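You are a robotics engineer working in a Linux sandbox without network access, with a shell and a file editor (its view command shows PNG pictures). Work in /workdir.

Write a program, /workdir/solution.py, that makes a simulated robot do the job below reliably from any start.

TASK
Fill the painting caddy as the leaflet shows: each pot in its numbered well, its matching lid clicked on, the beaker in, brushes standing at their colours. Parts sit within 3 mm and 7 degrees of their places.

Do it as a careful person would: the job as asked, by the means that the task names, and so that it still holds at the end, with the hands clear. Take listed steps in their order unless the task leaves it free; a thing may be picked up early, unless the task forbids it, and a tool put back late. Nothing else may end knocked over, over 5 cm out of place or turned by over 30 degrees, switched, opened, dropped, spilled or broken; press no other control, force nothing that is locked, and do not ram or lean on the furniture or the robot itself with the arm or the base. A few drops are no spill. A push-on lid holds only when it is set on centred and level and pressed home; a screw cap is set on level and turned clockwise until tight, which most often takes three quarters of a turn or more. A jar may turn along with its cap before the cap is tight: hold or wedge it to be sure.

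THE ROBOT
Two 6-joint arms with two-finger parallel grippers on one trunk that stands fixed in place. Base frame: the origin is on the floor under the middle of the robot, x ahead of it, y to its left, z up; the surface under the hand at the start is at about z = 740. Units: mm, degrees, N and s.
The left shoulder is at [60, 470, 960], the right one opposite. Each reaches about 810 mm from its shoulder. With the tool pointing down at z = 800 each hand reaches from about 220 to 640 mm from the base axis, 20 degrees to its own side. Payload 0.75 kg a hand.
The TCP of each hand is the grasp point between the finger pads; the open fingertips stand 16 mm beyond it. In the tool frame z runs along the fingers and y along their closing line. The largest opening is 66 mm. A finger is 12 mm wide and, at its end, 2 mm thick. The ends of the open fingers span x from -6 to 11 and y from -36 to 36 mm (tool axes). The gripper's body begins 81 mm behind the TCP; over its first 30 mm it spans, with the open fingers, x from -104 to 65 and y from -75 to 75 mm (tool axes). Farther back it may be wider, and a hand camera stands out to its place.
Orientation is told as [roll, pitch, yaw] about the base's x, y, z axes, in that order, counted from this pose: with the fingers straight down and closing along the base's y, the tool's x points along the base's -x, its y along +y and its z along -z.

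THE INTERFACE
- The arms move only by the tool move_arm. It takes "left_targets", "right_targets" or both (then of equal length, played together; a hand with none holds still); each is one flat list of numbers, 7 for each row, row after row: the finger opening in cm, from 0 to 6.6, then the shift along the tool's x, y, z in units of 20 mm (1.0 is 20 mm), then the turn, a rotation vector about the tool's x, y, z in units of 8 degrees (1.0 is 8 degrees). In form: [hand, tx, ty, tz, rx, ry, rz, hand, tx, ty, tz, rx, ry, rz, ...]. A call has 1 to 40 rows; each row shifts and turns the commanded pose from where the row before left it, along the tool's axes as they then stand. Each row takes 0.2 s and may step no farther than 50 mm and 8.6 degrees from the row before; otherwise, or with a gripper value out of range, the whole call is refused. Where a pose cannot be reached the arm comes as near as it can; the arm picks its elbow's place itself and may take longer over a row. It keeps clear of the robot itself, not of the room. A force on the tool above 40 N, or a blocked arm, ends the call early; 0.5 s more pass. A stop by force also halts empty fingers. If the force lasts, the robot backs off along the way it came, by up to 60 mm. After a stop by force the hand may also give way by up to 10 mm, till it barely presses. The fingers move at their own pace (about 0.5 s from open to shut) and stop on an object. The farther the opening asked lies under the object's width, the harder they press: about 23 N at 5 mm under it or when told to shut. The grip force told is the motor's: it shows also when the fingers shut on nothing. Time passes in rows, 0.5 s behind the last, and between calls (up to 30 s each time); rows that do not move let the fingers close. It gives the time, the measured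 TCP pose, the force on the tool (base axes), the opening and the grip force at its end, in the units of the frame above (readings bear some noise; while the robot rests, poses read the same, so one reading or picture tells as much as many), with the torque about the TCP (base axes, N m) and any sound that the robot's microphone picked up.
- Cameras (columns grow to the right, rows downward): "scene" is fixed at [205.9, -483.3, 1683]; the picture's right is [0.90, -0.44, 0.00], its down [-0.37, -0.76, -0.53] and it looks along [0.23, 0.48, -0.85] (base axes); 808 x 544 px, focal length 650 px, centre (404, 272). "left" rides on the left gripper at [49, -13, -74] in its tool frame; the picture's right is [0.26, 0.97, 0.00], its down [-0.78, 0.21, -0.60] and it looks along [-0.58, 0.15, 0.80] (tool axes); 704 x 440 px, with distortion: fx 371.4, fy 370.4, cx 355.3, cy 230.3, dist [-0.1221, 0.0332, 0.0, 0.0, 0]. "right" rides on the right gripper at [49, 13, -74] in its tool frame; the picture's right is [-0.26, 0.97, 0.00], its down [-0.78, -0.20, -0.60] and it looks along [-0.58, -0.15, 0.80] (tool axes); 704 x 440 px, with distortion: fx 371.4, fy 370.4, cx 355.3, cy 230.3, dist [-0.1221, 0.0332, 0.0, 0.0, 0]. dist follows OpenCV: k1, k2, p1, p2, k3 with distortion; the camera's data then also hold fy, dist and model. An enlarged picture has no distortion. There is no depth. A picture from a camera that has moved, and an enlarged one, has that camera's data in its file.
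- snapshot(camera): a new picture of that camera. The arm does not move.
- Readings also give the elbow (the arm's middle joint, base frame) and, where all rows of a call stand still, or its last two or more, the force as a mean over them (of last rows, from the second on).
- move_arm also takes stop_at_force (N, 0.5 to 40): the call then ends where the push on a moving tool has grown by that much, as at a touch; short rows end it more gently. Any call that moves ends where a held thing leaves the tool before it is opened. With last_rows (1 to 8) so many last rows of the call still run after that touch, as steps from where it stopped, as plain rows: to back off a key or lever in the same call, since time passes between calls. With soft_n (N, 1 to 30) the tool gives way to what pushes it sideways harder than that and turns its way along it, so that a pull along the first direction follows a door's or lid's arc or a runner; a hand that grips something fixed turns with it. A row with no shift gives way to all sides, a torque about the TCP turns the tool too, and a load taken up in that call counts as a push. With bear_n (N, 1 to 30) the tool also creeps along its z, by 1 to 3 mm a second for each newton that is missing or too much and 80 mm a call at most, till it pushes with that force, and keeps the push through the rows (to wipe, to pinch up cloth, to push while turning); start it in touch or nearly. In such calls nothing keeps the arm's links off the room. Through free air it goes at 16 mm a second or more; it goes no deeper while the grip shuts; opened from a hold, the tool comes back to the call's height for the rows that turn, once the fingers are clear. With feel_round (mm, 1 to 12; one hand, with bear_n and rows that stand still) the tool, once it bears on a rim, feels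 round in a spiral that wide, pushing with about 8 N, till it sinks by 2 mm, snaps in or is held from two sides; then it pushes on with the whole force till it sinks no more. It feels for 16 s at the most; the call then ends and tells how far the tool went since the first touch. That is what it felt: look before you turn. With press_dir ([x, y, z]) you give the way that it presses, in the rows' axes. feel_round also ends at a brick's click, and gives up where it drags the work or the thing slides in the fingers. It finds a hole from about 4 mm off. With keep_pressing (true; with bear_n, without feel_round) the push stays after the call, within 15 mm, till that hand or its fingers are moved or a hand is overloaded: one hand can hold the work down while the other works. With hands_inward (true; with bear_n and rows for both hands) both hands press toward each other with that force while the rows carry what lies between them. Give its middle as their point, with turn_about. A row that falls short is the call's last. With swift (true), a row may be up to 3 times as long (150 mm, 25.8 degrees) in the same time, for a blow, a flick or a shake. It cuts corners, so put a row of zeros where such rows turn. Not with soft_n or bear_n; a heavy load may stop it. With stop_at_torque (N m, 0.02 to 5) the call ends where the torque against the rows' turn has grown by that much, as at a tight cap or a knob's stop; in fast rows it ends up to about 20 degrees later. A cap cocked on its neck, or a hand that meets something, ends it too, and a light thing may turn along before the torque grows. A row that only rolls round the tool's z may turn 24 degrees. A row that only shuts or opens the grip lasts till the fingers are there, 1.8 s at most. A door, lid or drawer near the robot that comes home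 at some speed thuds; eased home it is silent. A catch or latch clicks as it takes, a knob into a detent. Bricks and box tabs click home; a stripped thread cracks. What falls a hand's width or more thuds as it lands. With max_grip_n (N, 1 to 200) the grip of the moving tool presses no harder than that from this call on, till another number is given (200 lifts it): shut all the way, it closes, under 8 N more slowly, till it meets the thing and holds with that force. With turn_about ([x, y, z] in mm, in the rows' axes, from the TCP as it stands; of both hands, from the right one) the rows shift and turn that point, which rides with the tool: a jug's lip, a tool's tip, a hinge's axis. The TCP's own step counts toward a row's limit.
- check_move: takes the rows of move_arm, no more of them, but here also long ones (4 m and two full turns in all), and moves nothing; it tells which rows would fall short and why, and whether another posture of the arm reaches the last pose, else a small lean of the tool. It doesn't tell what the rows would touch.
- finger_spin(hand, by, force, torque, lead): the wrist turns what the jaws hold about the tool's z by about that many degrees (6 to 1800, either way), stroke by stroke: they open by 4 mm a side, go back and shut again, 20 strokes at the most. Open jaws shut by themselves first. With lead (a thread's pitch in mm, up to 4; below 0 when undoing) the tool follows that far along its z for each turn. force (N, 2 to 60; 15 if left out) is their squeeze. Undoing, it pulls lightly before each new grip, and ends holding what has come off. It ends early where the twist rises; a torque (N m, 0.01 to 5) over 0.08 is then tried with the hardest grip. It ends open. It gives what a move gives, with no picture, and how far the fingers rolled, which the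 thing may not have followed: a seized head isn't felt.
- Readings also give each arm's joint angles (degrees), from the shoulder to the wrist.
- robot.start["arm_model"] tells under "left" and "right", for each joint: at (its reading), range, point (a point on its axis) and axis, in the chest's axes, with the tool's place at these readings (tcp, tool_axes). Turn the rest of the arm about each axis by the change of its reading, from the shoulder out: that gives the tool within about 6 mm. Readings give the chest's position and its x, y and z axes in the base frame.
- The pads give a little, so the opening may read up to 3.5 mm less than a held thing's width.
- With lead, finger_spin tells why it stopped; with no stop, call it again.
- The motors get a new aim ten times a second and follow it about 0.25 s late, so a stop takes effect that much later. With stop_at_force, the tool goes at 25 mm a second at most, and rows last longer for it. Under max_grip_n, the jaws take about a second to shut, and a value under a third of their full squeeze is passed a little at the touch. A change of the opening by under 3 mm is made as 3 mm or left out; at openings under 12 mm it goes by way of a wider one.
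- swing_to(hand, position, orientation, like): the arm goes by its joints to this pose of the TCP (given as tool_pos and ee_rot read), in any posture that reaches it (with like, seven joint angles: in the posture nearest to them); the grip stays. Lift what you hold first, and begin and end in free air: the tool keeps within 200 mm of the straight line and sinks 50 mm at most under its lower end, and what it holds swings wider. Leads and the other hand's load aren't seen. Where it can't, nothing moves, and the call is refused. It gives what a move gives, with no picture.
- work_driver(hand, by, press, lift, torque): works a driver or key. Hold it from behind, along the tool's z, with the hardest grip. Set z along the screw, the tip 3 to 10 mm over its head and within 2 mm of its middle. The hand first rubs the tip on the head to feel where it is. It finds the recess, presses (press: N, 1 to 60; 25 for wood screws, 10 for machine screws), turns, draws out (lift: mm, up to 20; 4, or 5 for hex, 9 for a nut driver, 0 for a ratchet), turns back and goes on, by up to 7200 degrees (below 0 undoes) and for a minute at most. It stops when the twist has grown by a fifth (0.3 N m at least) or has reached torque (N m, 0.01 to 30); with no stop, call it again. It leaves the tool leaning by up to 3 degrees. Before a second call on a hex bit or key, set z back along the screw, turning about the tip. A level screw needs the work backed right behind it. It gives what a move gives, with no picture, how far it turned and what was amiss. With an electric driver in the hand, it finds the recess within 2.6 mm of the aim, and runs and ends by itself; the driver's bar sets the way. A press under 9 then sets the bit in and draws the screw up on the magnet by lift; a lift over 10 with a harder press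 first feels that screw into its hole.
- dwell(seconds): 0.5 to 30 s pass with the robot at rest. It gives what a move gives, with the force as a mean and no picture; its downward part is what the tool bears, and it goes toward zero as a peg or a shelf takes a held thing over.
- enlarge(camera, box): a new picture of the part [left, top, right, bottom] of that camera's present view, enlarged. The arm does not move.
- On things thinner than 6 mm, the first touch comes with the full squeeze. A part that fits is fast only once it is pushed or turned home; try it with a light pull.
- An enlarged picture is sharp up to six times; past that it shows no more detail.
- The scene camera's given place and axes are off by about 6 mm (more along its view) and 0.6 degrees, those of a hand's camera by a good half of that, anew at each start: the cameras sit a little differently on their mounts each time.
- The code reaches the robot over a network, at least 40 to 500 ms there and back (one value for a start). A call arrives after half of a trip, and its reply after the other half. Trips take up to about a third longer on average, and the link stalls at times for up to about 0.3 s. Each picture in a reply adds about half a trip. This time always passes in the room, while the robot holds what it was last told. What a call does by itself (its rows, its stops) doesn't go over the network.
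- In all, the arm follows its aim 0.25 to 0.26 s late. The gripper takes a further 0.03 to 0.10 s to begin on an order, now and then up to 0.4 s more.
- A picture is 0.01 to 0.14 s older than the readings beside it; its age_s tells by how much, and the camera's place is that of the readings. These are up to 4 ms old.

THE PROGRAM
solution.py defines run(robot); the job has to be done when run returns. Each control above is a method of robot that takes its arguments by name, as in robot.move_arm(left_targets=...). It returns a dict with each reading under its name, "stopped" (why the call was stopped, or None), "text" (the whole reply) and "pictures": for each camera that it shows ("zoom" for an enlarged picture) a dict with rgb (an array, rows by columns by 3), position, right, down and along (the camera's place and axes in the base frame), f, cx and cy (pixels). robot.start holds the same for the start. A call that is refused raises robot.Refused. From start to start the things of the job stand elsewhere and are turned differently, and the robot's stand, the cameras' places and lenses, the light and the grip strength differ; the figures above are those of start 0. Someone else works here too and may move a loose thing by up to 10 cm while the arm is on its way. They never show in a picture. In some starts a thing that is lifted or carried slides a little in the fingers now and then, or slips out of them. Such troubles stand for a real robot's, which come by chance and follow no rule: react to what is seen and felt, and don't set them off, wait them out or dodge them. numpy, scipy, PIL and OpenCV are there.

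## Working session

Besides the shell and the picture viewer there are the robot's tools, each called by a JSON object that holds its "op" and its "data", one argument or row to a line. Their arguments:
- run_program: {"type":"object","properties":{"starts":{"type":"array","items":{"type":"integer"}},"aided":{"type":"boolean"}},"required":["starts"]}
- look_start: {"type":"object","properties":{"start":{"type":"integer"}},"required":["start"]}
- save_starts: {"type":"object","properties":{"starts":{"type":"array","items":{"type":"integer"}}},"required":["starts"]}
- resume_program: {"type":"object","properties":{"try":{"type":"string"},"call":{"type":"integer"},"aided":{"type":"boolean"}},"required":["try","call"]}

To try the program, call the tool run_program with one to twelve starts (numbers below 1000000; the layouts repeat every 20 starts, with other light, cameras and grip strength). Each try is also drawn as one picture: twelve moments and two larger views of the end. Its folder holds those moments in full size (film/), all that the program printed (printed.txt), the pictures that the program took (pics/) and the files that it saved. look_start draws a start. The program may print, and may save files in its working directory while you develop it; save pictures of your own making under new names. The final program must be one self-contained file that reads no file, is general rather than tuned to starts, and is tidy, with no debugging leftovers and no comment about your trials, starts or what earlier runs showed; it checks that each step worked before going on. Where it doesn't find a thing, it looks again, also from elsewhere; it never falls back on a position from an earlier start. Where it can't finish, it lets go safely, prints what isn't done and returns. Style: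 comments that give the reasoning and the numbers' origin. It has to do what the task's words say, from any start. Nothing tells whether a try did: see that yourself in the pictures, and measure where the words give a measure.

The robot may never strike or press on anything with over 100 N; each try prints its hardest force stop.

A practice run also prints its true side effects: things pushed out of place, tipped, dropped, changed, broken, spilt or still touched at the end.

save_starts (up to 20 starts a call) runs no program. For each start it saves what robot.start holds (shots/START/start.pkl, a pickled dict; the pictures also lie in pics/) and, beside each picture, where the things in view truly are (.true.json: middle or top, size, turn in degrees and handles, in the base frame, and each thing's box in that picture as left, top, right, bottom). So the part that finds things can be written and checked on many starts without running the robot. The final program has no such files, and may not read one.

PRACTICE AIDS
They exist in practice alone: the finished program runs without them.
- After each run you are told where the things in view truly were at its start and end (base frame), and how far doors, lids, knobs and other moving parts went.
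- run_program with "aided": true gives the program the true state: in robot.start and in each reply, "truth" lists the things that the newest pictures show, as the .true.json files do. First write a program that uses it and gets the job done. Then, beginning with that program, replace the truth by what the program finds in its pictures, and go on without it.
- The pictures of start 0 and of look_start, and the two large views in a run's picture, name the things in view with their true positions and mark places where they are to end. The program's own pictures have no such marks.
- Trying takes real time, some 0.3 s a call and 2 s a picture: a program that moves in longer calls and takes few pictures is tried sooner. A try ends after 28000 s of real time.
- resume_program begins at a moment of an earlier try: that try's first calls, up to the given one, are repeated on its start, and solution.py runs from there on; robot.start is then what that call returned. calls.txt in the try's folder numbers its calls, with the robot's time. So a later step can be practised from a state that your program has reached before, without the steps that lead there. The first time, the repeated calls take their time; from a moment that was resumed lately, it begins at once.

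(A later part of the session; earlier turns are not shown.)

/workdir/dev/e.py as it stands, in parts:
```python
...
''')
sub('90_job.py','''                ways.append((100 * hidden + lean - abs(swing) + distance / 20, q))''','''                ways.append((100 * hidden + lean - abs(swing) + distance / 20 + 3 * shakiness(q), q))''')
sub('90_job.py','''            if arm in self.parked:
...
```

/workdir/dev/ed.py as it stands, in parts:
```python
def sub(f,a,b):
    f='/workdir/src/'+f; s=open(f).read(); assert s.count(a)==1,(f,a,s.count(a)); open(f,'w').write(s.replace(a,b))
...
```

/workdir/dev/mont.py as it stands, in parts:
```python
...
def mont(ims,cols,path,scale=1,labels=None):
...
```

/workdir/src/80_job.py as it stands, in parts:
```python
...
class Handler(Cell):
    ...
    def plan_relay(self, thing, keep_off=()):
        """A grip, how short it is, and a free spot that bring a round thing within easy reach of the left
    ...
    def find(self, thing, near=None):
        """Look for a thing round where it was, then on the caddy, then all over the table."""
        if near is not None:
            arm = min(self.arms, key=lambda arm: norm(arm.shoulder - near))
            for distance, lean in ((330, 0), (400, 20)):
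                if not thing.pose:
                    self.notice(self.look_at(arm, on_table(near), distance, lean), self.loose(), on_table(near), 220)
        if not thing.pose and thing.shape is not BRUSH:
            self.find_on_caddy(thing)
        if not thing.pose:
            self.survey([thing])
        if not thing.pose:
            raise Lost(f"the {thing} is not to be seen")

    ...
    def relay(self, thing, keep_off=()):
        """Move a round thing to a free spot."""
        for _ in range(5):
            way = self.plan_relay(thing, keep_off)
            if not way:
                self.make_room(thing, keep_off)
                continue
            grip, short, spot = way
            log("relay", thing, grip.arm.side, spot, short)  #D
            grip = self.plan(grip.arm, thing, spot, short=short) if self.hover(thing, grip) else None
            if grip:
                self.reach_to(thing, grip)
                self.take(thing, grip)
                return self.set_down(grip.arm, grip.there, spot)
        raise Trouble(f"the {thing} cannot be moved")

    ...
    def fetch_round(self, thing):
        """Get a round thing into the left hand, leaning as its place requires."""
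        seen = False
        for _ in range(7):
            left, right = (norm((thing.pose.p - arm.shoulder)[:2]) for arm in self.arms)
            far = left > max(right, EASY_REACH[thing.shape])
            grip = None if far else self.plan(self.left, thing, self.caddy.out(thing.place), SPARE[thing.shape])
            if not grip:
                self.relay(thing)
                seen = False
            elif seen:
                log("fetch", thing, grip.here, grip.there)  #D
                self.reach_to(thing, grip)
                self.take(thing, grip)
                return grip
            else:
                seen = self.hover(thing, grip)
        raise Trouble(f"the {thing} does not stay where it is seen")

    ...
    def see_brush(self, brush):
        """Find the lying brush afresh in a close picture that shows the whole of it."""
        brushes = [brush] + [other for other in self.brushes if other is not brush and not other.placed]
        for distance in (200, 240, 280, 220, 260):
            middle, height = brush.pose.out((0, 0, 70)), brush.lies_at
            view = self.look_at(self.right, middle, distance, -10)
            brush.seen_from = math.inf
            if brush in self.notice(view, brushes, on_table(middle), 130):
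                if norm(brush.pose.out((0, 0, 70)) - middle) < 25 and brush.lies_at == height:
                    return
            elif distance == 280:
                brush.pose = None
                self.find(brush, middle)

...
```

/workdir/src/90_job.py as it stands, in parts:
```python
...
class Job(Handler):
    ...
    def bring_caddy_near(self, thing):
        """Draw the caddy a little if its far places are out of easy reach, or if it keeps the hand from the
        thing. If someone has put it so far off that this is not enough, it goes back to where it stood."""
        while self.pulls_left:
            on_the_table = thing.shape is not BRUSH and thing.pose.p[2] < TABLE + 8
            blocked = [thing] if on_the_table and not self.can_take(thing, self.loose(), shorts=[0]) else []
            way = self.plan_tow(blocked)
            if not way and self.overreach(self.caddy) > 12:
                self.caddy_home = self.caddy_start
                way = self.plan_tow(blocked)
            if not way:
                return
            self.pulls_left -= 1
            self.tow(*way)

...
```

```bash
cd /workdir/dev; python3 - <<'EOF'
from ed import *
sub('80_job.py','''        """Look for a thing round where it was, then on the caddy, then all over the table."""
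''','''        """If a thing's place is not known, as when another has been seen to stand there: look for it round
        where it was, then on the caddy, then all over the table."""
''')
sub('80_job.py','''        for _ in range(5):
            way = self.plan_relay(thing, keep_off)
''','''        for _ in range(5):
            self.find(thing)
            way = self.plan_relay(thing, keep_off)
''')
sub('80_job.py','''        for _ in range(7):
            left, right =''','''        for _ in range(7):
            self.find(thing)
            left, right =''')
sub('80_job.py','''            elif distance == 280:
''','''            elif distance == 280 or not brush.pose:
''')
sub('90_job.py','''        while self.pulls_left:
''','''        while self.pulls_left:
            self.find(thing)
''')
EOF
python3 build.py final; python3 lint.py; export OMP_NUM_THREADS=1; python3 p5.py 0 1 1 | tail -2; cd ..; python3 -c "import solution"; grep -c "#D" solution.py; cp solution.py tmp/final_candidate_1.py; md5sum solution.py
```

```text
2280 lines; longest 120 over 120: 0
unused def run
5 0 orange lid [ 667. -112.]->[675. -23.] reach 761 ['r0@150*13', 'FAIL(orange lid at [675. -23.], in caddy [ 85. 178.]: the orange lid is out of reach)'] moved 24 -8 3s
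1 of 20
0
f77b9995d4456e6e21c42635ded52c9d  solution.py
```

{"op": "run_program", "data": {
  "starts": [5000,5001,5002,5003,5004,5005,5006,5007,5008,5009]
}}

```text
start 5000: the program ran to its end; ended at 1105 s after 794 calls; force stops 0; side effects: none; picture: runs/045_start5000/film.png
truly, at the start (base frame, mm): painting caddy middle [569.0, 119.0, 764.0], turned -90.0 degrees; yellow paint pot middle [617.0, 434.0, 758.0], turned -98.0 degrees; orange paint pot middle [412.0, 464.0, 758.0], turned -72.0 degrees; red paint pot middle [606.0, 523.0, 758.0], turned -56.0 degrees; pink paint pot middle [392.0, 295.0, 758.0], turned -135.0 degrees; purple paint pot middle [503.0, 530.0, 758.0], turned -95.0 degrees; blue paint pot middle [529.0, 384.0, 758.0], turned -33.0 degrees; green paint pot middle [448.0, 395.0, 758.0], turned -84.0 degrees; black paint pot middle [558.0, 326.0, 758.0], turned -92.0 degrees; rinse beaker middle [701.0, 379.0, 775.0], turned -99.0 degrees; teal class brush middle [624.0, -332.0, 756.0], turned -96.0 degrees; white class brush middle [620.0, -376.0, 756.0], turned -96.0 degrees; orange class brush middle [629.0, -287.0, 756.0], turned -96.0 degrees; yellow pot lid middle [525.0, -202.0, 745.0], turned -80.0 degrees; orange pot lid middle [655.0, -87.0, 745.0], turned -73.0 degrees; red pot lid middle [432.0, -4.0, 745.0], turned -113.0 degrees
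truly, at the end (base frame, mm): painting caddy middle [569.0, 119.0, 764.0], turned -90.0 degrees; yellow paint pot middle [611.0, 246.0, 774.0], turned -140.0 degrees; orange paint pot middle [610.0, 191.0, 774.0], turned -113.0 degrees; red paint pot middle [611.0, 135.0, 774.0], turned -109.0 degrees; pink paint pot middle [611.0, 78.0, 774.0], turned -156.0 degrees; purple paint pot middle [542.0, 247.0, 774.0], turned -128.0 degrees; blue paint pot middle [542.0, 191.0, 774.0], turned -68.0 degrees; green paint pot middle [542.0, 135.0, 774.0], turned -123.0 degrees; black paint pot middle [543.0, 79.0, 774.0], turned -116.0 degrees; rinse beaker middle [539.0, 3.0, 791.0], turned -136.0 degrees; teal class brush middle [621.0, 33.0, 836.0], turned -63.0 degrees; white class brush middle [621.0, 3.0, 836.0], turned -39.0 degrees; orange class brush middle [621.0, -27.0, 836.0], turned -36.0 degrees; yellow pot lid middle [611.0, 246.0, 790.0], turned -18.0 degrees; orange pot lid middle [610.0, 191.0, 790.0], turned -18.0 degrees; red pot lid middle [611.0, 135.0, 790.0], turned -107.0 degrees
The caddy is filled.

start 5001: the program ran to its end; ended at 1158 s after 797 calls; force stops 0; side effects: none; picture: runs/045_start5001/film.png
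truly, at the start (base frame, mm): painting caddy middle [587.0, 88.0, 764.0], turned -86.0 degrees; yellow paint pot middle [554.0, 396.0, 758.0], turned -89.0 degrees; orange paint pot middle [365.0, 422.0, 758.0], turned -115.0 degrees; red paint pot middle [458.0, 456.0, 758.0], turned -52.0 degrees; pink paint pot middle [381.0, 273.0, 758.0], turned -144.0 degrees; purple paint pot middle [599.0, 535.0, 758.0], turned -114.0 degrees; blue paint pot middle [588.0, 468.0, 758.0], turned -71.0 degrees; green paint pot middle [460.0, 366.0, 758.0], turned -136.0 degrees; black paint pot middle [508.0, 296.0, 758.0], turned -63.0 degrees; rinse beaker middle [618.0, 315.0, 775.0], turned -103.0 degrees; teal class brush middle [655.0, -314.0, 756.0], turned -120.0 degrees; white class brush middle [633.0, -352.0, 756.0], turned -120.0 degrees; orange class brush middle [678.0, -275.0, 756.0], turned -120.0 degrees; yellow pot lid middle [527.0, -227.0, 745.0], turned -91.0 degrees; orange pot lid middle [666.0, -120.0, 745.0], turned -81.0 degrees; red pot lid middle [443.0, -59.0, 745.0], turned -115.0 degrees
truly, at the end (base frame, mm): painting caddy middle [591.0, 111.0, 764.0], turned -98.0 degrees; yellow paint pot middle [652.0, 232.0, 774.0], turned -117.0 degrees; orange paint pot middle [643.0, 176.0, 774.0], turned -119.0 degrees; red paint pot middle [636.0, 121.0, 774.0], turned -66.0 degrees; pink paint pot middle [627.0, 65.0, 774.0], turned -163.0 degrees; purple paint pot middle [584.0, 241.0, 774.0], turned -142.0 degrees; blue paint pot middle [576.0, 186.0, 774.0], turned -84.0 degrees; green paint pot middle [568.0, 130.0, 774.0], turned -169.0 degrees; black paint pot middle [560.0, 75.0, 774.0], turned -96.0 degrees; rinse beaker middle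 [545.0, 0.0, 791.0], turned -131.0 degrees; teal class brush middle [631.0, 19.0, 836.0], turned -65.0 degrees; white class brush middle [626.0, -11.0, 836.0], turned -93.0 degrees; orange class brush middle [622.0, -41.0, 836.0], turned -38.0 degrees; yellow pot lid middle [652.0, 232.0, 790.0], turned -32.0 degrees; orange pot lid middle [643.0, 176.0, 790.0], turned -49.0 degrees; red pot lid middle [636.0, 121.0, 790.0], turned -106.0 degrees
The caddy is filled.

start 5002: the program ran to its end; ended at 962 s after 709 calls; force stops 0; side effects: none; picture: runs/045_start5002/film.png
truly, at the start (base frame, mm): painting caddy middle [563.0, 107.0, 764.0], turned -107.0 degrees; yellow paint pot middle [565.0, 381.0, 758.0], turned -93.0 degrees; orange paint pot middle [371.0, 372.0, 758.0], turned -109.0 degrees; red paint pot middle [641.0, 438.0, 758.0], turned -64.0 degrees; pink paint pot middle [372.0, 303.0, 758.0], turned -161.0 degrees; purple paint pot middle [500.0, 570.0, 758.0], turned -91.0 degrees; blue paint pot middle [484.0, 448.0, 758.0], turned -48.0 degrees; green paint pot middle [464.0, 387.0, 758.0], turned -90.0 degrees; black paint pot middle [524.0, 325.0, 758.0], turned -87.0 degrees; rinse beaker middle [735.0, 268.0, 775.0], turned -92.0 degrees; teal class brush middle [489.0, -322.0, 756.0], turned -101.0 degrees; white class brush middle [481.0, -365.0, 756.0], turned -101.0 degrees; orange class brush middle [498.0, -277.0, 756.0], turned -101.0 degrees; yellow pot lid middle [526.0, -185.0, 745.0], turned -71.0 degrees; orange pot lid middle [679.0, -106.0, 745.0], turned -79.0 degrees; red pot lid middle [403.0, 18.0, 745.0], turned -89.0 degrees
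truly, at the end (base frame, mm): painting caddy middle [563.0, 107.0, 764.0], turned -107.0 degrees; yellow paint pot middle [641.0, 218.0, 774.0], turned -108.0 degrees; orange paint pot middle [624.0, 164.0, 774.0], turned -106.0 degrees; red paint pot middle [608.0, 111.0, 774.0], turned -81.0 degrees; pink paint pot middle [591.0, 57.0, 774.0], turned 157.0 degrees; purple paint pot middle [576.0, 237.0, 774.0], turned -128.0 degrees; blue paint pot middle [559.0, 184.0, 774.0], turned -60.0 degrees; green paint pot middle [543.0, 131.0, 774.0], turned -98.0 degrees; black paint pot middle [526.0, 77.0, 774.0], turned -125.0 degrees; rinse beaker middle [500.0, 5.0, 791.0], turned -121.0 degrees; teal class brush middle [588.0, 10.0, 836.0], turned -35.0 degrees; white class brush middle [578.0, -19.0, 836.0], turned -62.0 degrees; orange class brush middle [570.0, -47.0, 836.0], turned -33.0 degrees; yellow pot lid middle [641.0, 218.0, 790.0], turned -7.0 degrees; orange pot lid middle [624.0, 164.0, 790.0], turned -49.0 degrees; red pot lid middle [608.0, 111.0, 790.0], turned -101.0 degrees
The caddy is filled.

start 5003: the program ran to its end; ended at 1088 s after 700 calls; force stops 0; side effects: none; picture: runs/045_start5003/film.png
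truly, at the start (base frame, mm): painting caddy middle [615.0, 108.0, 764.0], turned -85.0 degrees; yellow paint pot middle [407.0, 297.0, 758.0], turned -109.0 degrees; orange paint pot middle [400.0, 462.0, 758.0], turned -108.0 degrees; red paint pot middle [630.0, 518.0, 758.0], turned -79.0 degrees; pink paint pot middle [340.0, 280.0, 758.0], turned -156.0 degrees; purple paint pot middle [487.0, 511.0, 758.0], turned -103.0 degrees; blue paint pot middle [570.0, 439.0, 758.0], turned -41.0 degrees; green paint pot middle [431.0, 367.0, 758.0], turned -127.0 degrees; black paint pot middle [566.0, 359.0, 758.0], turned -80.0 degrees; rinse beaker middle [649.0, 346.0, 775.0], turned -94.0 degrees; teal class brush middle [508.0, -324.0, 756.0], turned -67.0 degrees; white class brush middle [525.0, -365.0, 756.0], turned -67.0 degrees; orange class brush middle [491.0, -283.0, 756.0], turned -67.0 degrees; yellow pot lid middle [517.0, -203.0, 745.0], turned -96.0 degrees; orange pot lid middle [663.0, -106.0, 745.0], turned -98.0 degrees; red pot lid middle [420.0, -87.0, 745.0], turned -100.0 degrees
truly, at the end (base frame, mm): painting caddy middle [594.0, 100.0, 764.0], turned -93.0 degrees; yellow paint pot middle [643.0, 226.0, 774.0], turned -104.0 degrees; orange paint pot middle [640.0, 170.0, 774.0], turned -149.0 degrees; red paint pot middle [637.0, 115.0, 774.0], turned -131.0 degrees; pink paint pot middle [634.0, 58.0, 774.0], turned -172.0 degrees; green paint pot middle [569.0, 117.0, 774.0], turned -162.0 degrees; black paint pot middle [566.0, 61.0, 774.0], turned -121.0 degrees; rinse beaker middle [558.0, -14.0, 791.0], turned -126.0 degrees; teal class brush middle [641.0, 12.0, 836.0], turned -19.0 degrees; white class brush middle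 [640.0, -18.0, 836.0], turned -63.0 degrees; orange class brush middle [639.0, -48.0, 836.0], turned -43.0 degrees; yellow pot lid middle [643.0, 226.0, 790.0], turned -72.0 degrees; orange pot lid middle [640.0, 170.0, 790.0], turned -63.0 degrees; red pot lid middle [637.0, 115.0, 790.0], turned -89.0 degrees; pink pot lid middle [634.0, 58.0, 790.0], turned -66.0 degrees; blue pot lid middle [571.0, 174.0, 790.0], turned -112.0 degrees
The caddy is filled.

start 5004: the program ran to its end; ended at 1017 s after 722 calls; force stops 0; side effects: none; picture: runs/045_start5004/film.png
truly, at the start (base frame, mm): painting caddy middle [570.0, 86.0, 764.0], turned -96.0 degrees; yellow paint pot middle [572.0, 396.0, 758.0], turned -100.0 degrees; orange paint pot middle [410.0, 386.0, 758.0], turned -128.0 degrees; red paint pot middle [412.0, 455.0, 758.0], turned -28.0 degrees; pink paint pot middle [395.0, 271.0, 758.0], turned -107.0 degrees; purple paint pot middle [402.0, 522.0, 758.0], turned -120.0 degrees; blue paint pot middle [471.0, 456.0, 758.0], turned -54.0 degrees; green paint pot middle [484.0, 336.0, 758.0], turned -142.0 degrees; black paint pot middle [557.0, 311.0, 758.0], turned -81.0 degrees; rinse beaker middle [666.0, 397.0, 775.0], turned -67.0 degrees; teal class brush middle [575.0, -321.0, 756.0], turned -72.0 degrees; white class brush middle [589.0, -363.0, 756.0], turned -72.0 degrees; orange class brush middle [561.0, -278.0, 756.0], turned -72.0 degrees; yellow pot lid middle [515.0, -183.0, 745.0], turned -97.0 degrees; orange pot lid middle [650.0, -124.0, 745.0], turned -98.0 degrees; red pot lid middle [344.0, -28.0, 745.0], turned -77.0 degrees
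truly, at the end (base frame, mm): painting caddy middle [570.0, 86.0, 764.0], turned -96.0 degrees; yellow paint pot middle [627.0, 208.0, 774.0], turned -115.0 degrees; orange paint pot middle [620.0, 152.0, 774.0], turned -159.0 degrees; red paint pot middle [614.0, 97.0, 774.0], turned -75.0 degrees; pink paint pot middle [607.0, 41.0, 774.0], turned -130.0 degrees; purple paint pot middle [558.0, 216.0, 774.0], turned -155.0 degrees; blue paint pot middle [552.0, 160.0, 774.0], turned -98.0 degrees; green paint pot middle [546.0, 104.0, 774.0], turned -176.0 degrees; black paint pot middle [540.0, 49.0, 774.0], turned -104.0 degrees; rinse beaker middle [527.0, -26.0, 791.0], turned -107.0 degrees; teal class brush middle [613.0, -5.0, 836.0], turned -35.0 degrees; white class brush middle [609.0, -35.0, 836.0], turned -64.0 degrees; orange class brush middle [606.0, -65.0, 836.0], turned -40.0 degrees; yellow pot lid middle [627.0, 208.0, 790.0], turned -46.0 degrees; orange pot lid middle [620.0, 152.0, 790.0], turned -81.0 degrees; red pot lid middle [614.0, 97.0, 790.0], turned -78.0 degrees
The caddy is filled.

start 5005: the program ran to its end; ended at 1096 s after 708 calls; force stops 0; side effects: none; picture: runs/045_start5005/film.png
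truly, at the start (base frame, mm): painting caddy middle [549.0, 92.0, 764.0], turned -99.0 degrees; yellow paint pot middle [571.0, 385.0, 758.0], turned -62.0 degrees; orange paint pot middle [441.0, 460.0, 758.0], turned -107.0 degrees; red paint pot middle [556.0, 539.0, 758.0], turned -59.0 degrees; pink paint pot middle [373.0, 282.0, 758.0], turned -142.0 degrees; purple paint pot middle [360.0, 435.0, 758.0], turned -106.0 degrees; blue paint pot middle [579.0, 467.0, 758.0], turned -83.0 degrees; green paint pot middle [442.0, 349.0, 758.0], turned -145.0 degrees; black paint pot middle [544.0, 301.0, 758.0], turned -81.0 degrees; rinse beaker middle [620.0, 308.0, 775.0], turned -80.0 degrees; teal class brush middle [637.0, -318.0, 756.0], turned -117.0 degrees; white class brush middle [617.0, -357.0, 756.0], turned -117.0 degrees; orange class brush middle [658.0, -278.0, 756.0], turned -117.0 degrees; yellow pot lid middle [397.0, -170.0, 745.0], turned -94.0 degrees; orange pot lid middle [666.0, -116.0, 745.0], turned -81.0 degrees; red pot lid middle [367.0, -26.0, 745.0], turned -96.0 degrees
truly, at the end (base frame, mm): painting caddy middle [549.0, 92.0, 764.0], turned -99.0 degrees; yellow paint pot middle [611.0, 212.0, 774.0], turned -78.0 degrees; orange paint pot middle [602.0, 157.0, 774.0], turned -149.0 degrees; red paint pot middle [593.0, 102.0, 774.0], turned -117.0 degrees; pink paint pot middle [584.0, 46.0, 774.0], turned -165.0 degrees; purple paint pot middle [544.0, 223.0, 774.0], turned -112.0 degrees; blue paint pot middle [535.0, 167.0, 774.0], turned -131.0 degrees; green paint pot middle [525.0, 112.0, 774.0], turned -179.0 degrees; black paint pot middle [517.0, 56.0, 774.0], turned -118.0 degrees; rinse beaker middle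 [501.0, -18.0, 791.0], turned -112.0 degrees; teal class brush middle [587.0, -1.0, 836.0], turned -62.0 degrees; white class brush middle [582.0, -30.0, 836.0], turned -66.0 degrees; orange class brush middle [577.0, -60.0, 836.0], turned -34.0 degrees; yellow pot lid middle [611.0, 212.0, 790.0], turned -53.0 degrees; orange pot lid middle [602.0, 157.0, 790.0], turned -62.0 degrees; red pot lid middle [593.0, 102.0, 790.0], turned -87.0 degrees
The caddy is filled.

start 5006: the program ran to its end; ended at 1117 s after 752 calls; force stops 0; side effects: none; picture: runs/045_start5006/film.png
truly, at the start (base frame, mm): painting caddy middle [607.0, 103.0, 764.0], turned -100.0 degrees; yellow paint pot middle [561.0, 396.0, 758.0], turned -81.0 degrees; orange paint pot middle [407.0, 358.0, 758.0], turned -96.0 degrees; red paint pot middle [632.0, 527.0, 758.0], turned -57.0 degrees; pink paint pot middle [355.0, 243.0, 758.0], turned -136.0 degrees; purple paint pot middle [399.0, 478.0, 758.0], turned -78.0 degrees; blue paint pot middle [541.0, 494.0, 758.0], turned -26.0 degrees; green paint pot middle [340.0, 341.0, 758.0], turned -147.0 degrees; black paint pot middle [441.0, 294.0, 758.0], turned -118.0 degrees; rinse beaker middle [768.0, 297.0, 775.0], turned -105.0 degrees; teal class brush middle [683.0, -337.0, 756.0], turned -87.0 degrees; white class brush middle [685.0, -381.0, 756.0], turned -87.0 degrees; orange class brush middle [680.0, -292.0, 756.0], turned -87.0 degrees; yellow pot lid middle [535.0, -213.0, 745.0], turned -94.0 degrees; orange pot lid middle [657.0, -109.0, 745.0], turned -67.0 degrees; red pot lid middle [391.0, -22.0, 745.0], turned -55.0 degrees
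truly, at the end (base frame, mm): painting caddy middle [607.0, 103.0, 764.0], turned -100.0 degrees; yellow paint pot middle [671.0, 222.0, 774.0], turned -98.0 degrees; orange paint pot middle [661.0, 167.0, 774.0], turned -92.0 degrees; red paint pot middle [651.0, 112.0, 774.0], turned -82.0 degrees; pink paint pot middle [642.0, 57.0, 774.0], turned -120.0 degrees; purple paint pot middle [604.0, 234.0, 774.0], turned -104.0 degrees; blue paint pot middle [594.0, 178.0, 774.0], turned -42.0 degrees; green paint pot middle [585.0, 123.0, 774.0], turned -169.0 degrees; black paint pot middle [575.0, 68.0, 774.0], turned -147.0 degrees; rinse beaker middle [558.0, -6.0, 791.0], turned -135.0 degrees; teal class brush middle [644.0, 10.0, 836.0], turned -37.0 degrees; white class brush middle [639.0, -20.0, 836.0], turned -67.0 degrees; orange class brush middle [634.0, -49.0, 836.0], turned -40.0 degrees; yellow pot lid middle [671.0, 222.0, 790.0], turned -36.0 degrees; orange pot lid middle [661.0, 167.0, 790.0], turned -48.0 degrees; red pot lid middle [651.0, 112.0, 790.0], turned -47.0 degrees
The caddy is filled.

start 5007: the program ran to its end; ended at 1067 s after 728 calls; force stops 0; side effects: none; picture: runs/045_start5007/film.png
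truly, at the start (base frame, mm): painting caddy middle [524.0, 14.0, 764.0], turned -89.0 degrees; yellow paint pot middle [535.0, 294.0, 758.0], turned -80.0 degrees; orange paint pot middle [381.0, 339.0, 758.0], turned -136.0 degrees; red paint pot middle [602.0, 457.0, 758.0], turned -58.0 degrees; pink paint pot middle [390.0, 221.0, 758.0], turned -143.0 degrees; purple paint pot middle [440.0, 446.0, 758.0], turned -93.0 degrees; blue paint pot middle [471.0, 371.0, 758.0], turned -101.0 degrees; green paint pot middle [474.0, 279.0, 758.0], turned -114.0 degrees; black paint pot middle [660.0, 140.0, 758.0], turned -61.0 degrees; rinse beaker middle [623.0, 284.0, 775.0], turned -58.0 degrees; teal class brush middle [458.0, -417.0, 756.0], turned -95.0 degrees; white class brush middle [454.0, -460.0, 756.0], turned -95.0 degrees; orange class brush middle [462.0, -372.0, 756.0], turned -95.0 degrees; yellow pot lid middle [532.0, -285.0, 745.0], turned -103.0 degrees; orange pot lid middle [652.0, -120.0, 745.0], turned -66.0 degrees; red pot lid middle [391.0, -224.0, 745.0], turned -115.0 degrees
truly, at the end (base frame, mm): painting caddy middle [521.0, 22.0, 764.0], turned -93.0 degrees; yellow paint pot middle [570.0, 148.0, 774.0], turned -92.0 degrees; orange paint pot middle [566.0, 92.0, 774.0], turned -168.0 degrees; red paint pot middle [563.0, 36.0, 774.0], turned -115.0 degrees; pink paint pot middle [560.0, -20.0, 774.0], turned -161.0 degrees; purple paint pot middle [502.0, 152.0, 774.0], turned -125.0 degrees; blue paint pot middle [499.0, 95.0, 774.0], turned -142.0 degrees; green paint pot middle [496.0, 39.0, 774.0], turned -134.0 degrees; black paint pot middle [493.0, -16.0, 774.0], turned -96.0 degrees; rinse beaker middle [484.0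, -91.0, 791.0], turned -92.0 degrees; teal class brush middle [568.0, -66.0, 836.0], turned -37.0 degrees; white class brush middle [567.0, -96.0, 836.0], turned -70.0 degrees; orange class brush middle [565.0, -126.0, 836.0], turned -44.0 degrees; yellow pot lid middle [570.0, 148.0, 790.0], turned -47.0 degrees; orange pot lid middle [566.0, 92.0, 790.0], turned -9.0 degrees; red pot lid middle [563.0, 36.0, 790.0], turned -99.0 degrees
The caddy is filled.

start 5008: the program ran to its end; ended at 1135 s after 841 calls; force stops 0; side effects: none; picture: runs/045_start5008/film.png
truly, at the start (base frame, mm): painting caddy middle [588.0, 108.0, 764.0], turned -96.0 degrees; yellow paint pot middle [556.0, 391.0, 758.0], turned -68.0 degrees; orange paint pot middle [451.0, 460.0, 758.0], turned -96.0 degrees; red paint pot middle [634.0, 464.0, 758.0], turned -43.0 degrees; pink paint pot middle [454.0, 280.0, 758.0], turned -124.0 degrees; purple paint pot middle [553.0, 518.0, 758.0], turned -111.0 degrees; blue paint pot middle [535.0, 447.0, 758.0], turned -83.0 degrees; green paint pot middle [386.0, 264.0, 758.0], turned -103.0 degrees; black paint pot middle [475.0, 350.0, 758.0], turned -89.0 degrees; rinse beaker middle [704.0, 334.0, 775.0], turned -108.0 degrees; teal class brush middle [634.0, -327.0, 756.0], turned -67.0 degrees; white class brush middle [651.0, -368.0, 756.0], turned -67.0 degrees; orange class brush middle [616.0, -286.0, 756.0], turned -67.0 degrees; yellow pot lid middle [537.0, -175.0, 745.0], turned -74.0 degrees; orange pot lid middle [650.0, -121.0, 745.0], turned -97.0 degrees; red pot lid middle [374.0, -73.0, 745.0], turned -65.0 degrees
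truly, at the end (base frame, mm): painting caddy middle [588.0, 108.0, 764.0], turned -96.0 degrees; yellow paint pot middle [643.0, 230.0, 774.0], turned -50.0 degrees; orange paint pot middle [637.0, 175.0, 774.0], turned -137.0 degrees; red paint pot middle [631.0, 120.0, 774.0], turned -89.0 degrees; pink paint pot middle [627.0, 63.0, 774.0], turned -149.0 degrees; purple paint pot middle [575.0, 238.0, 774.0], turned -126.0 degrees; blue paint pot middle [569.0, 182.0, 774.0], turned -125.0 degrees; green paint pot middle [564.0, 126.0, 774.0], turned -121.0 degrees; black paint pot middle [558.0, 71.0, 774.0], turned -126.0 degrees; rinse beaker middle [547.0, -5.0, 791.0], turned -141.0 degrees; teal class brush middle [631.0, 17.0, 836.0], turned -36.0 degrees; white class brush middle [629.0, -13.0, 836.0], turned -67.0 degrees; orange class brush middle [626.0, -43.0, 836.0], turned -54.0 degrees; yellow pot lid middle [643.0, 230.0, 790.0], turned -19.0 degrees; orange pot lid middle [637.0, 175.0, 790.0], turned -76.0 degrees; red pot lid middle [631.0, 120.0, 790.0], turned -37.0 degrees
The caddy is filled.

start 5009: the program ran to its end; ended at 1032 s after 719 calls; force stops 0; side effects: none; picture: runs/045_start5009/film.png
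truly, at the start (base frame, mm): painting caddy middle [575.0, 106.0, 764.0], turned -114.0 degrees; yellow paint pot middle [621.0, 428.0, 758.0], turned -60.0 degrees; orange paint pot middle [410.0, 390.0, 758.0], turned -71.0 degrees; red paint pot middle [631.0, 534.0, 758.0], turned -43.0 degrees; pink paint pot middle [369.0, 211.0, 758.0], turned -153.0 degrees; blue paint pot middle [544.0, 457.0, 758.0], turned -59.0 degrees; green paint pot middle [426.0, 334.0, 758.0], turned -109.0 degrees; black paint pot middle [573.0, 362.0, 758.0], turned -60.0 degrees; rinse beaker middle [696.0, 393.0, 775.0], turned -99.0 degrees; teal class brush middle [483.0, -338.0, 756.0], turned -99.0 degrees; white class brush middle [477.0, -381.0, 756.0], turned -99.0 degrees; orange class brush middle [490.0, -293.0, 756.0], turned -99.0 degrees; yellow pot lid middle [532.0, -193.0, 745.0], turned -83.0 degrees; orange pot lid middle [670.0, -123.0, 745.0], turned -78.0 degrees; red pot lid middle [417.0, -119.0, 745.0], turned -121.0 degrees; pink pot lid middle [596.0, -211.0, 745.0], turned -80.0 degrees
truly, at the end (base frame, mm): painting caddy middle [575.0, 106.0, 764.0], turned -114.0 degrees; yellow paint pot middle [666.0, 206.0, 774.0], turned -79.0 degrees; orange paint pot middle [643.0, 154.0, 774.0], turned -84.0 degrees; red paint pot middle [620.0, 104.0, 774.0], turned -64.0 degrees; pink paint pot middle [598.0, 52.0, 774.0], turned -152.0 degrees; purple paint pot middle [604.0, 233.0, 774.0], turned -125.0 degrees; blue paint pot middle [581.0, 182.0, 774.0], turned -86.0 degrees; green paint pot middle [558.0, 131.0, 774.0], turned -108.0 degrees; black paint pot middle [536.0, 79.0, 774.0], turned -72.0 degrees; rinse beaker middle [502.0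, 11.0, 791.0], turned -139.0 degrees; teal class brush middle [588.0, 6.0, 836.0], turned -35.0 degrees; white class brush middle [576.0, -21.0, 836.0], turned -62.0 degrees; orange class brush middle [564.0, -49.0, 836.0], turned -35.0 degrees; yellow pot lid middle [666.0, 206.0, 790.0], turned -31.0 degrees; orange pot lid middle [643.0, 154.0, 790.0], turned 12.0 degrees; red pot lid middle [620.0, 104.0, 790.0], turned -63.0 degrees
The caddy is filled.
```

```bash
cd /workdir; md5sum solution.py runs/045_start5000/solution.py; cat runs/045_*/printed.txt | sort | uniq -c; ls runs/045_start5000 runs/045_start5000/film; ls runs/045_start5000/pics | wc -l; ls runs/045_start5000/pics | tail -8; tail -8 runs/045_start5000/calls.txt | cut -c1-160
```

```text
f77b9995d4456e6e21c42635ded52c9d  solution.py
f77b9995d4456e6e21c42635ded52c9d  runs/045_start5000/solution.py
     10 The caddy is filled.
runs/045_start5000:
calls.txt
film
film.png
pics
printed.txt
solution.py

runs/045_start5000/film:
00_0s.png
01_38s.png
02_85s.png
03_126s.png
04_183s.png
05_252s.png
06_387s.png
07_536s.png
08_667s.png
09_783s.png
10_965s.png
11_1105s.png
314
846_left.json
846_left.png
848_left.json
848_left.png
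850_left.json
850_left.png
852_left.json
852_left.png
787 1094.7 s snapshot
788 1096.6 s move_arm
789 1096.7 s snapshot
790 1099.1 s move_arm
791 1099.2 s snapshot
792 1101.2 s move_arm
793 1101.4 s snapshot
794 1105.1 s move_arm
```

View /workdir/runs/045_start5003/film.png

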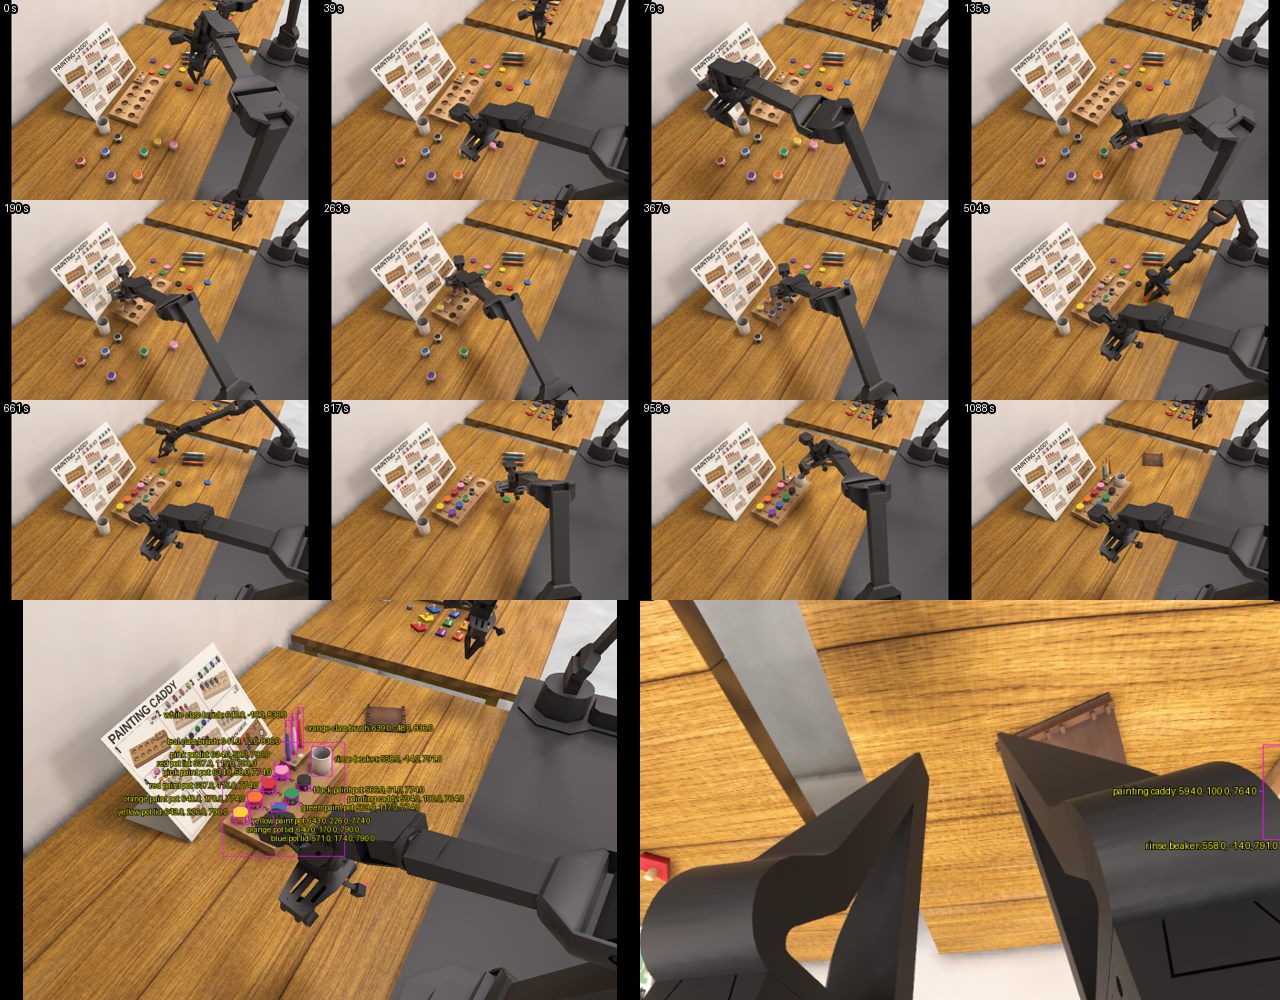

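```bash
cd /workdir; md5sum solution.py tmp/final_candidate_1.py; ls runs | tail -15; ls runs/045_start5003; ls runs/045_start5003/pics | tail -12; cat dev/mont.py
```

```text
f77b9995d4456e6e21c42635ded52c9d  solution.py
f77b9995d4456e6e21c42635ded52c9d  tmp/final_candidate_1.py
044_start4053
044_start4054
044_start4059
044_start4067
044_start4073
045_start5000
045_start5001
045_start5002
045_start5003
045_start5004
045_start5005
045_start5006
045_start5007
045_start5008
045_start5009
calls.txt
film
film.png
pics
printed.txt
solution.py
734_left.json
734_left.png
749_left.json
749_left.png
751_left.json
751_left.png
753_left.json
753_left.png
755_left.json
755_left.png
757_left.json
757_left.png
import cv2,numpy as np
def mont(ims,cols,path,scale=1,labels=None):
    ims=[cv2.resize(i,None,fx=scale,fy=scale,interpolation=cv2.INTER_AREA) if scale!=1 else i.copy() for i in ims]
    h=max(i.shape[0] for i in ims); w=max(i.shape[1] for i in ims); rows=-(-len(ims)//cols)
    M=np.zeros((rows*h,cols*w,3),np.uint8)
    for k,i in enumerate(ims):
        cv2.putText(i,str(labels[k] if labels else k),(4,18),0,0.6,(0,255,0),2)
        M[k//cols*h:k//cols*h+i.shape[0],k%cols*w:k%cols*w+i.shape[1]]=i
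    cv2.imwrite(path,M)
```

```bash
cd /workdir; cat > tmp/m45.py <<'E'
import sys,glob,cv2
sys.path.insert(0,'dev')
from mont import mont
run=sys.argv[1]; starts=sys.argv[3:]
ims=[];lab=[]
for s in starts:
    fs=sorted(glob.glob(f'runs/{run}_start{s}/pics/*_left.png'),key=lambda f:int(f.split('/')[-1].split('_')[0]))[-3:]
    for f in fs:
        ims.append(cv2.imread(f)); lab.append(s+' '+f.split('/')[-1][:3])
mont(ims,3,sys.argv[2],0.8,lab)
E
python3 tmp/m45.py 045 tmp/m45a.png 5000 5001 5002 5003 5004; python3 tmp/m45.py 045 tmp/m45b.png 5005 5006 5007 5008 5009
```

```text
(no output)
```

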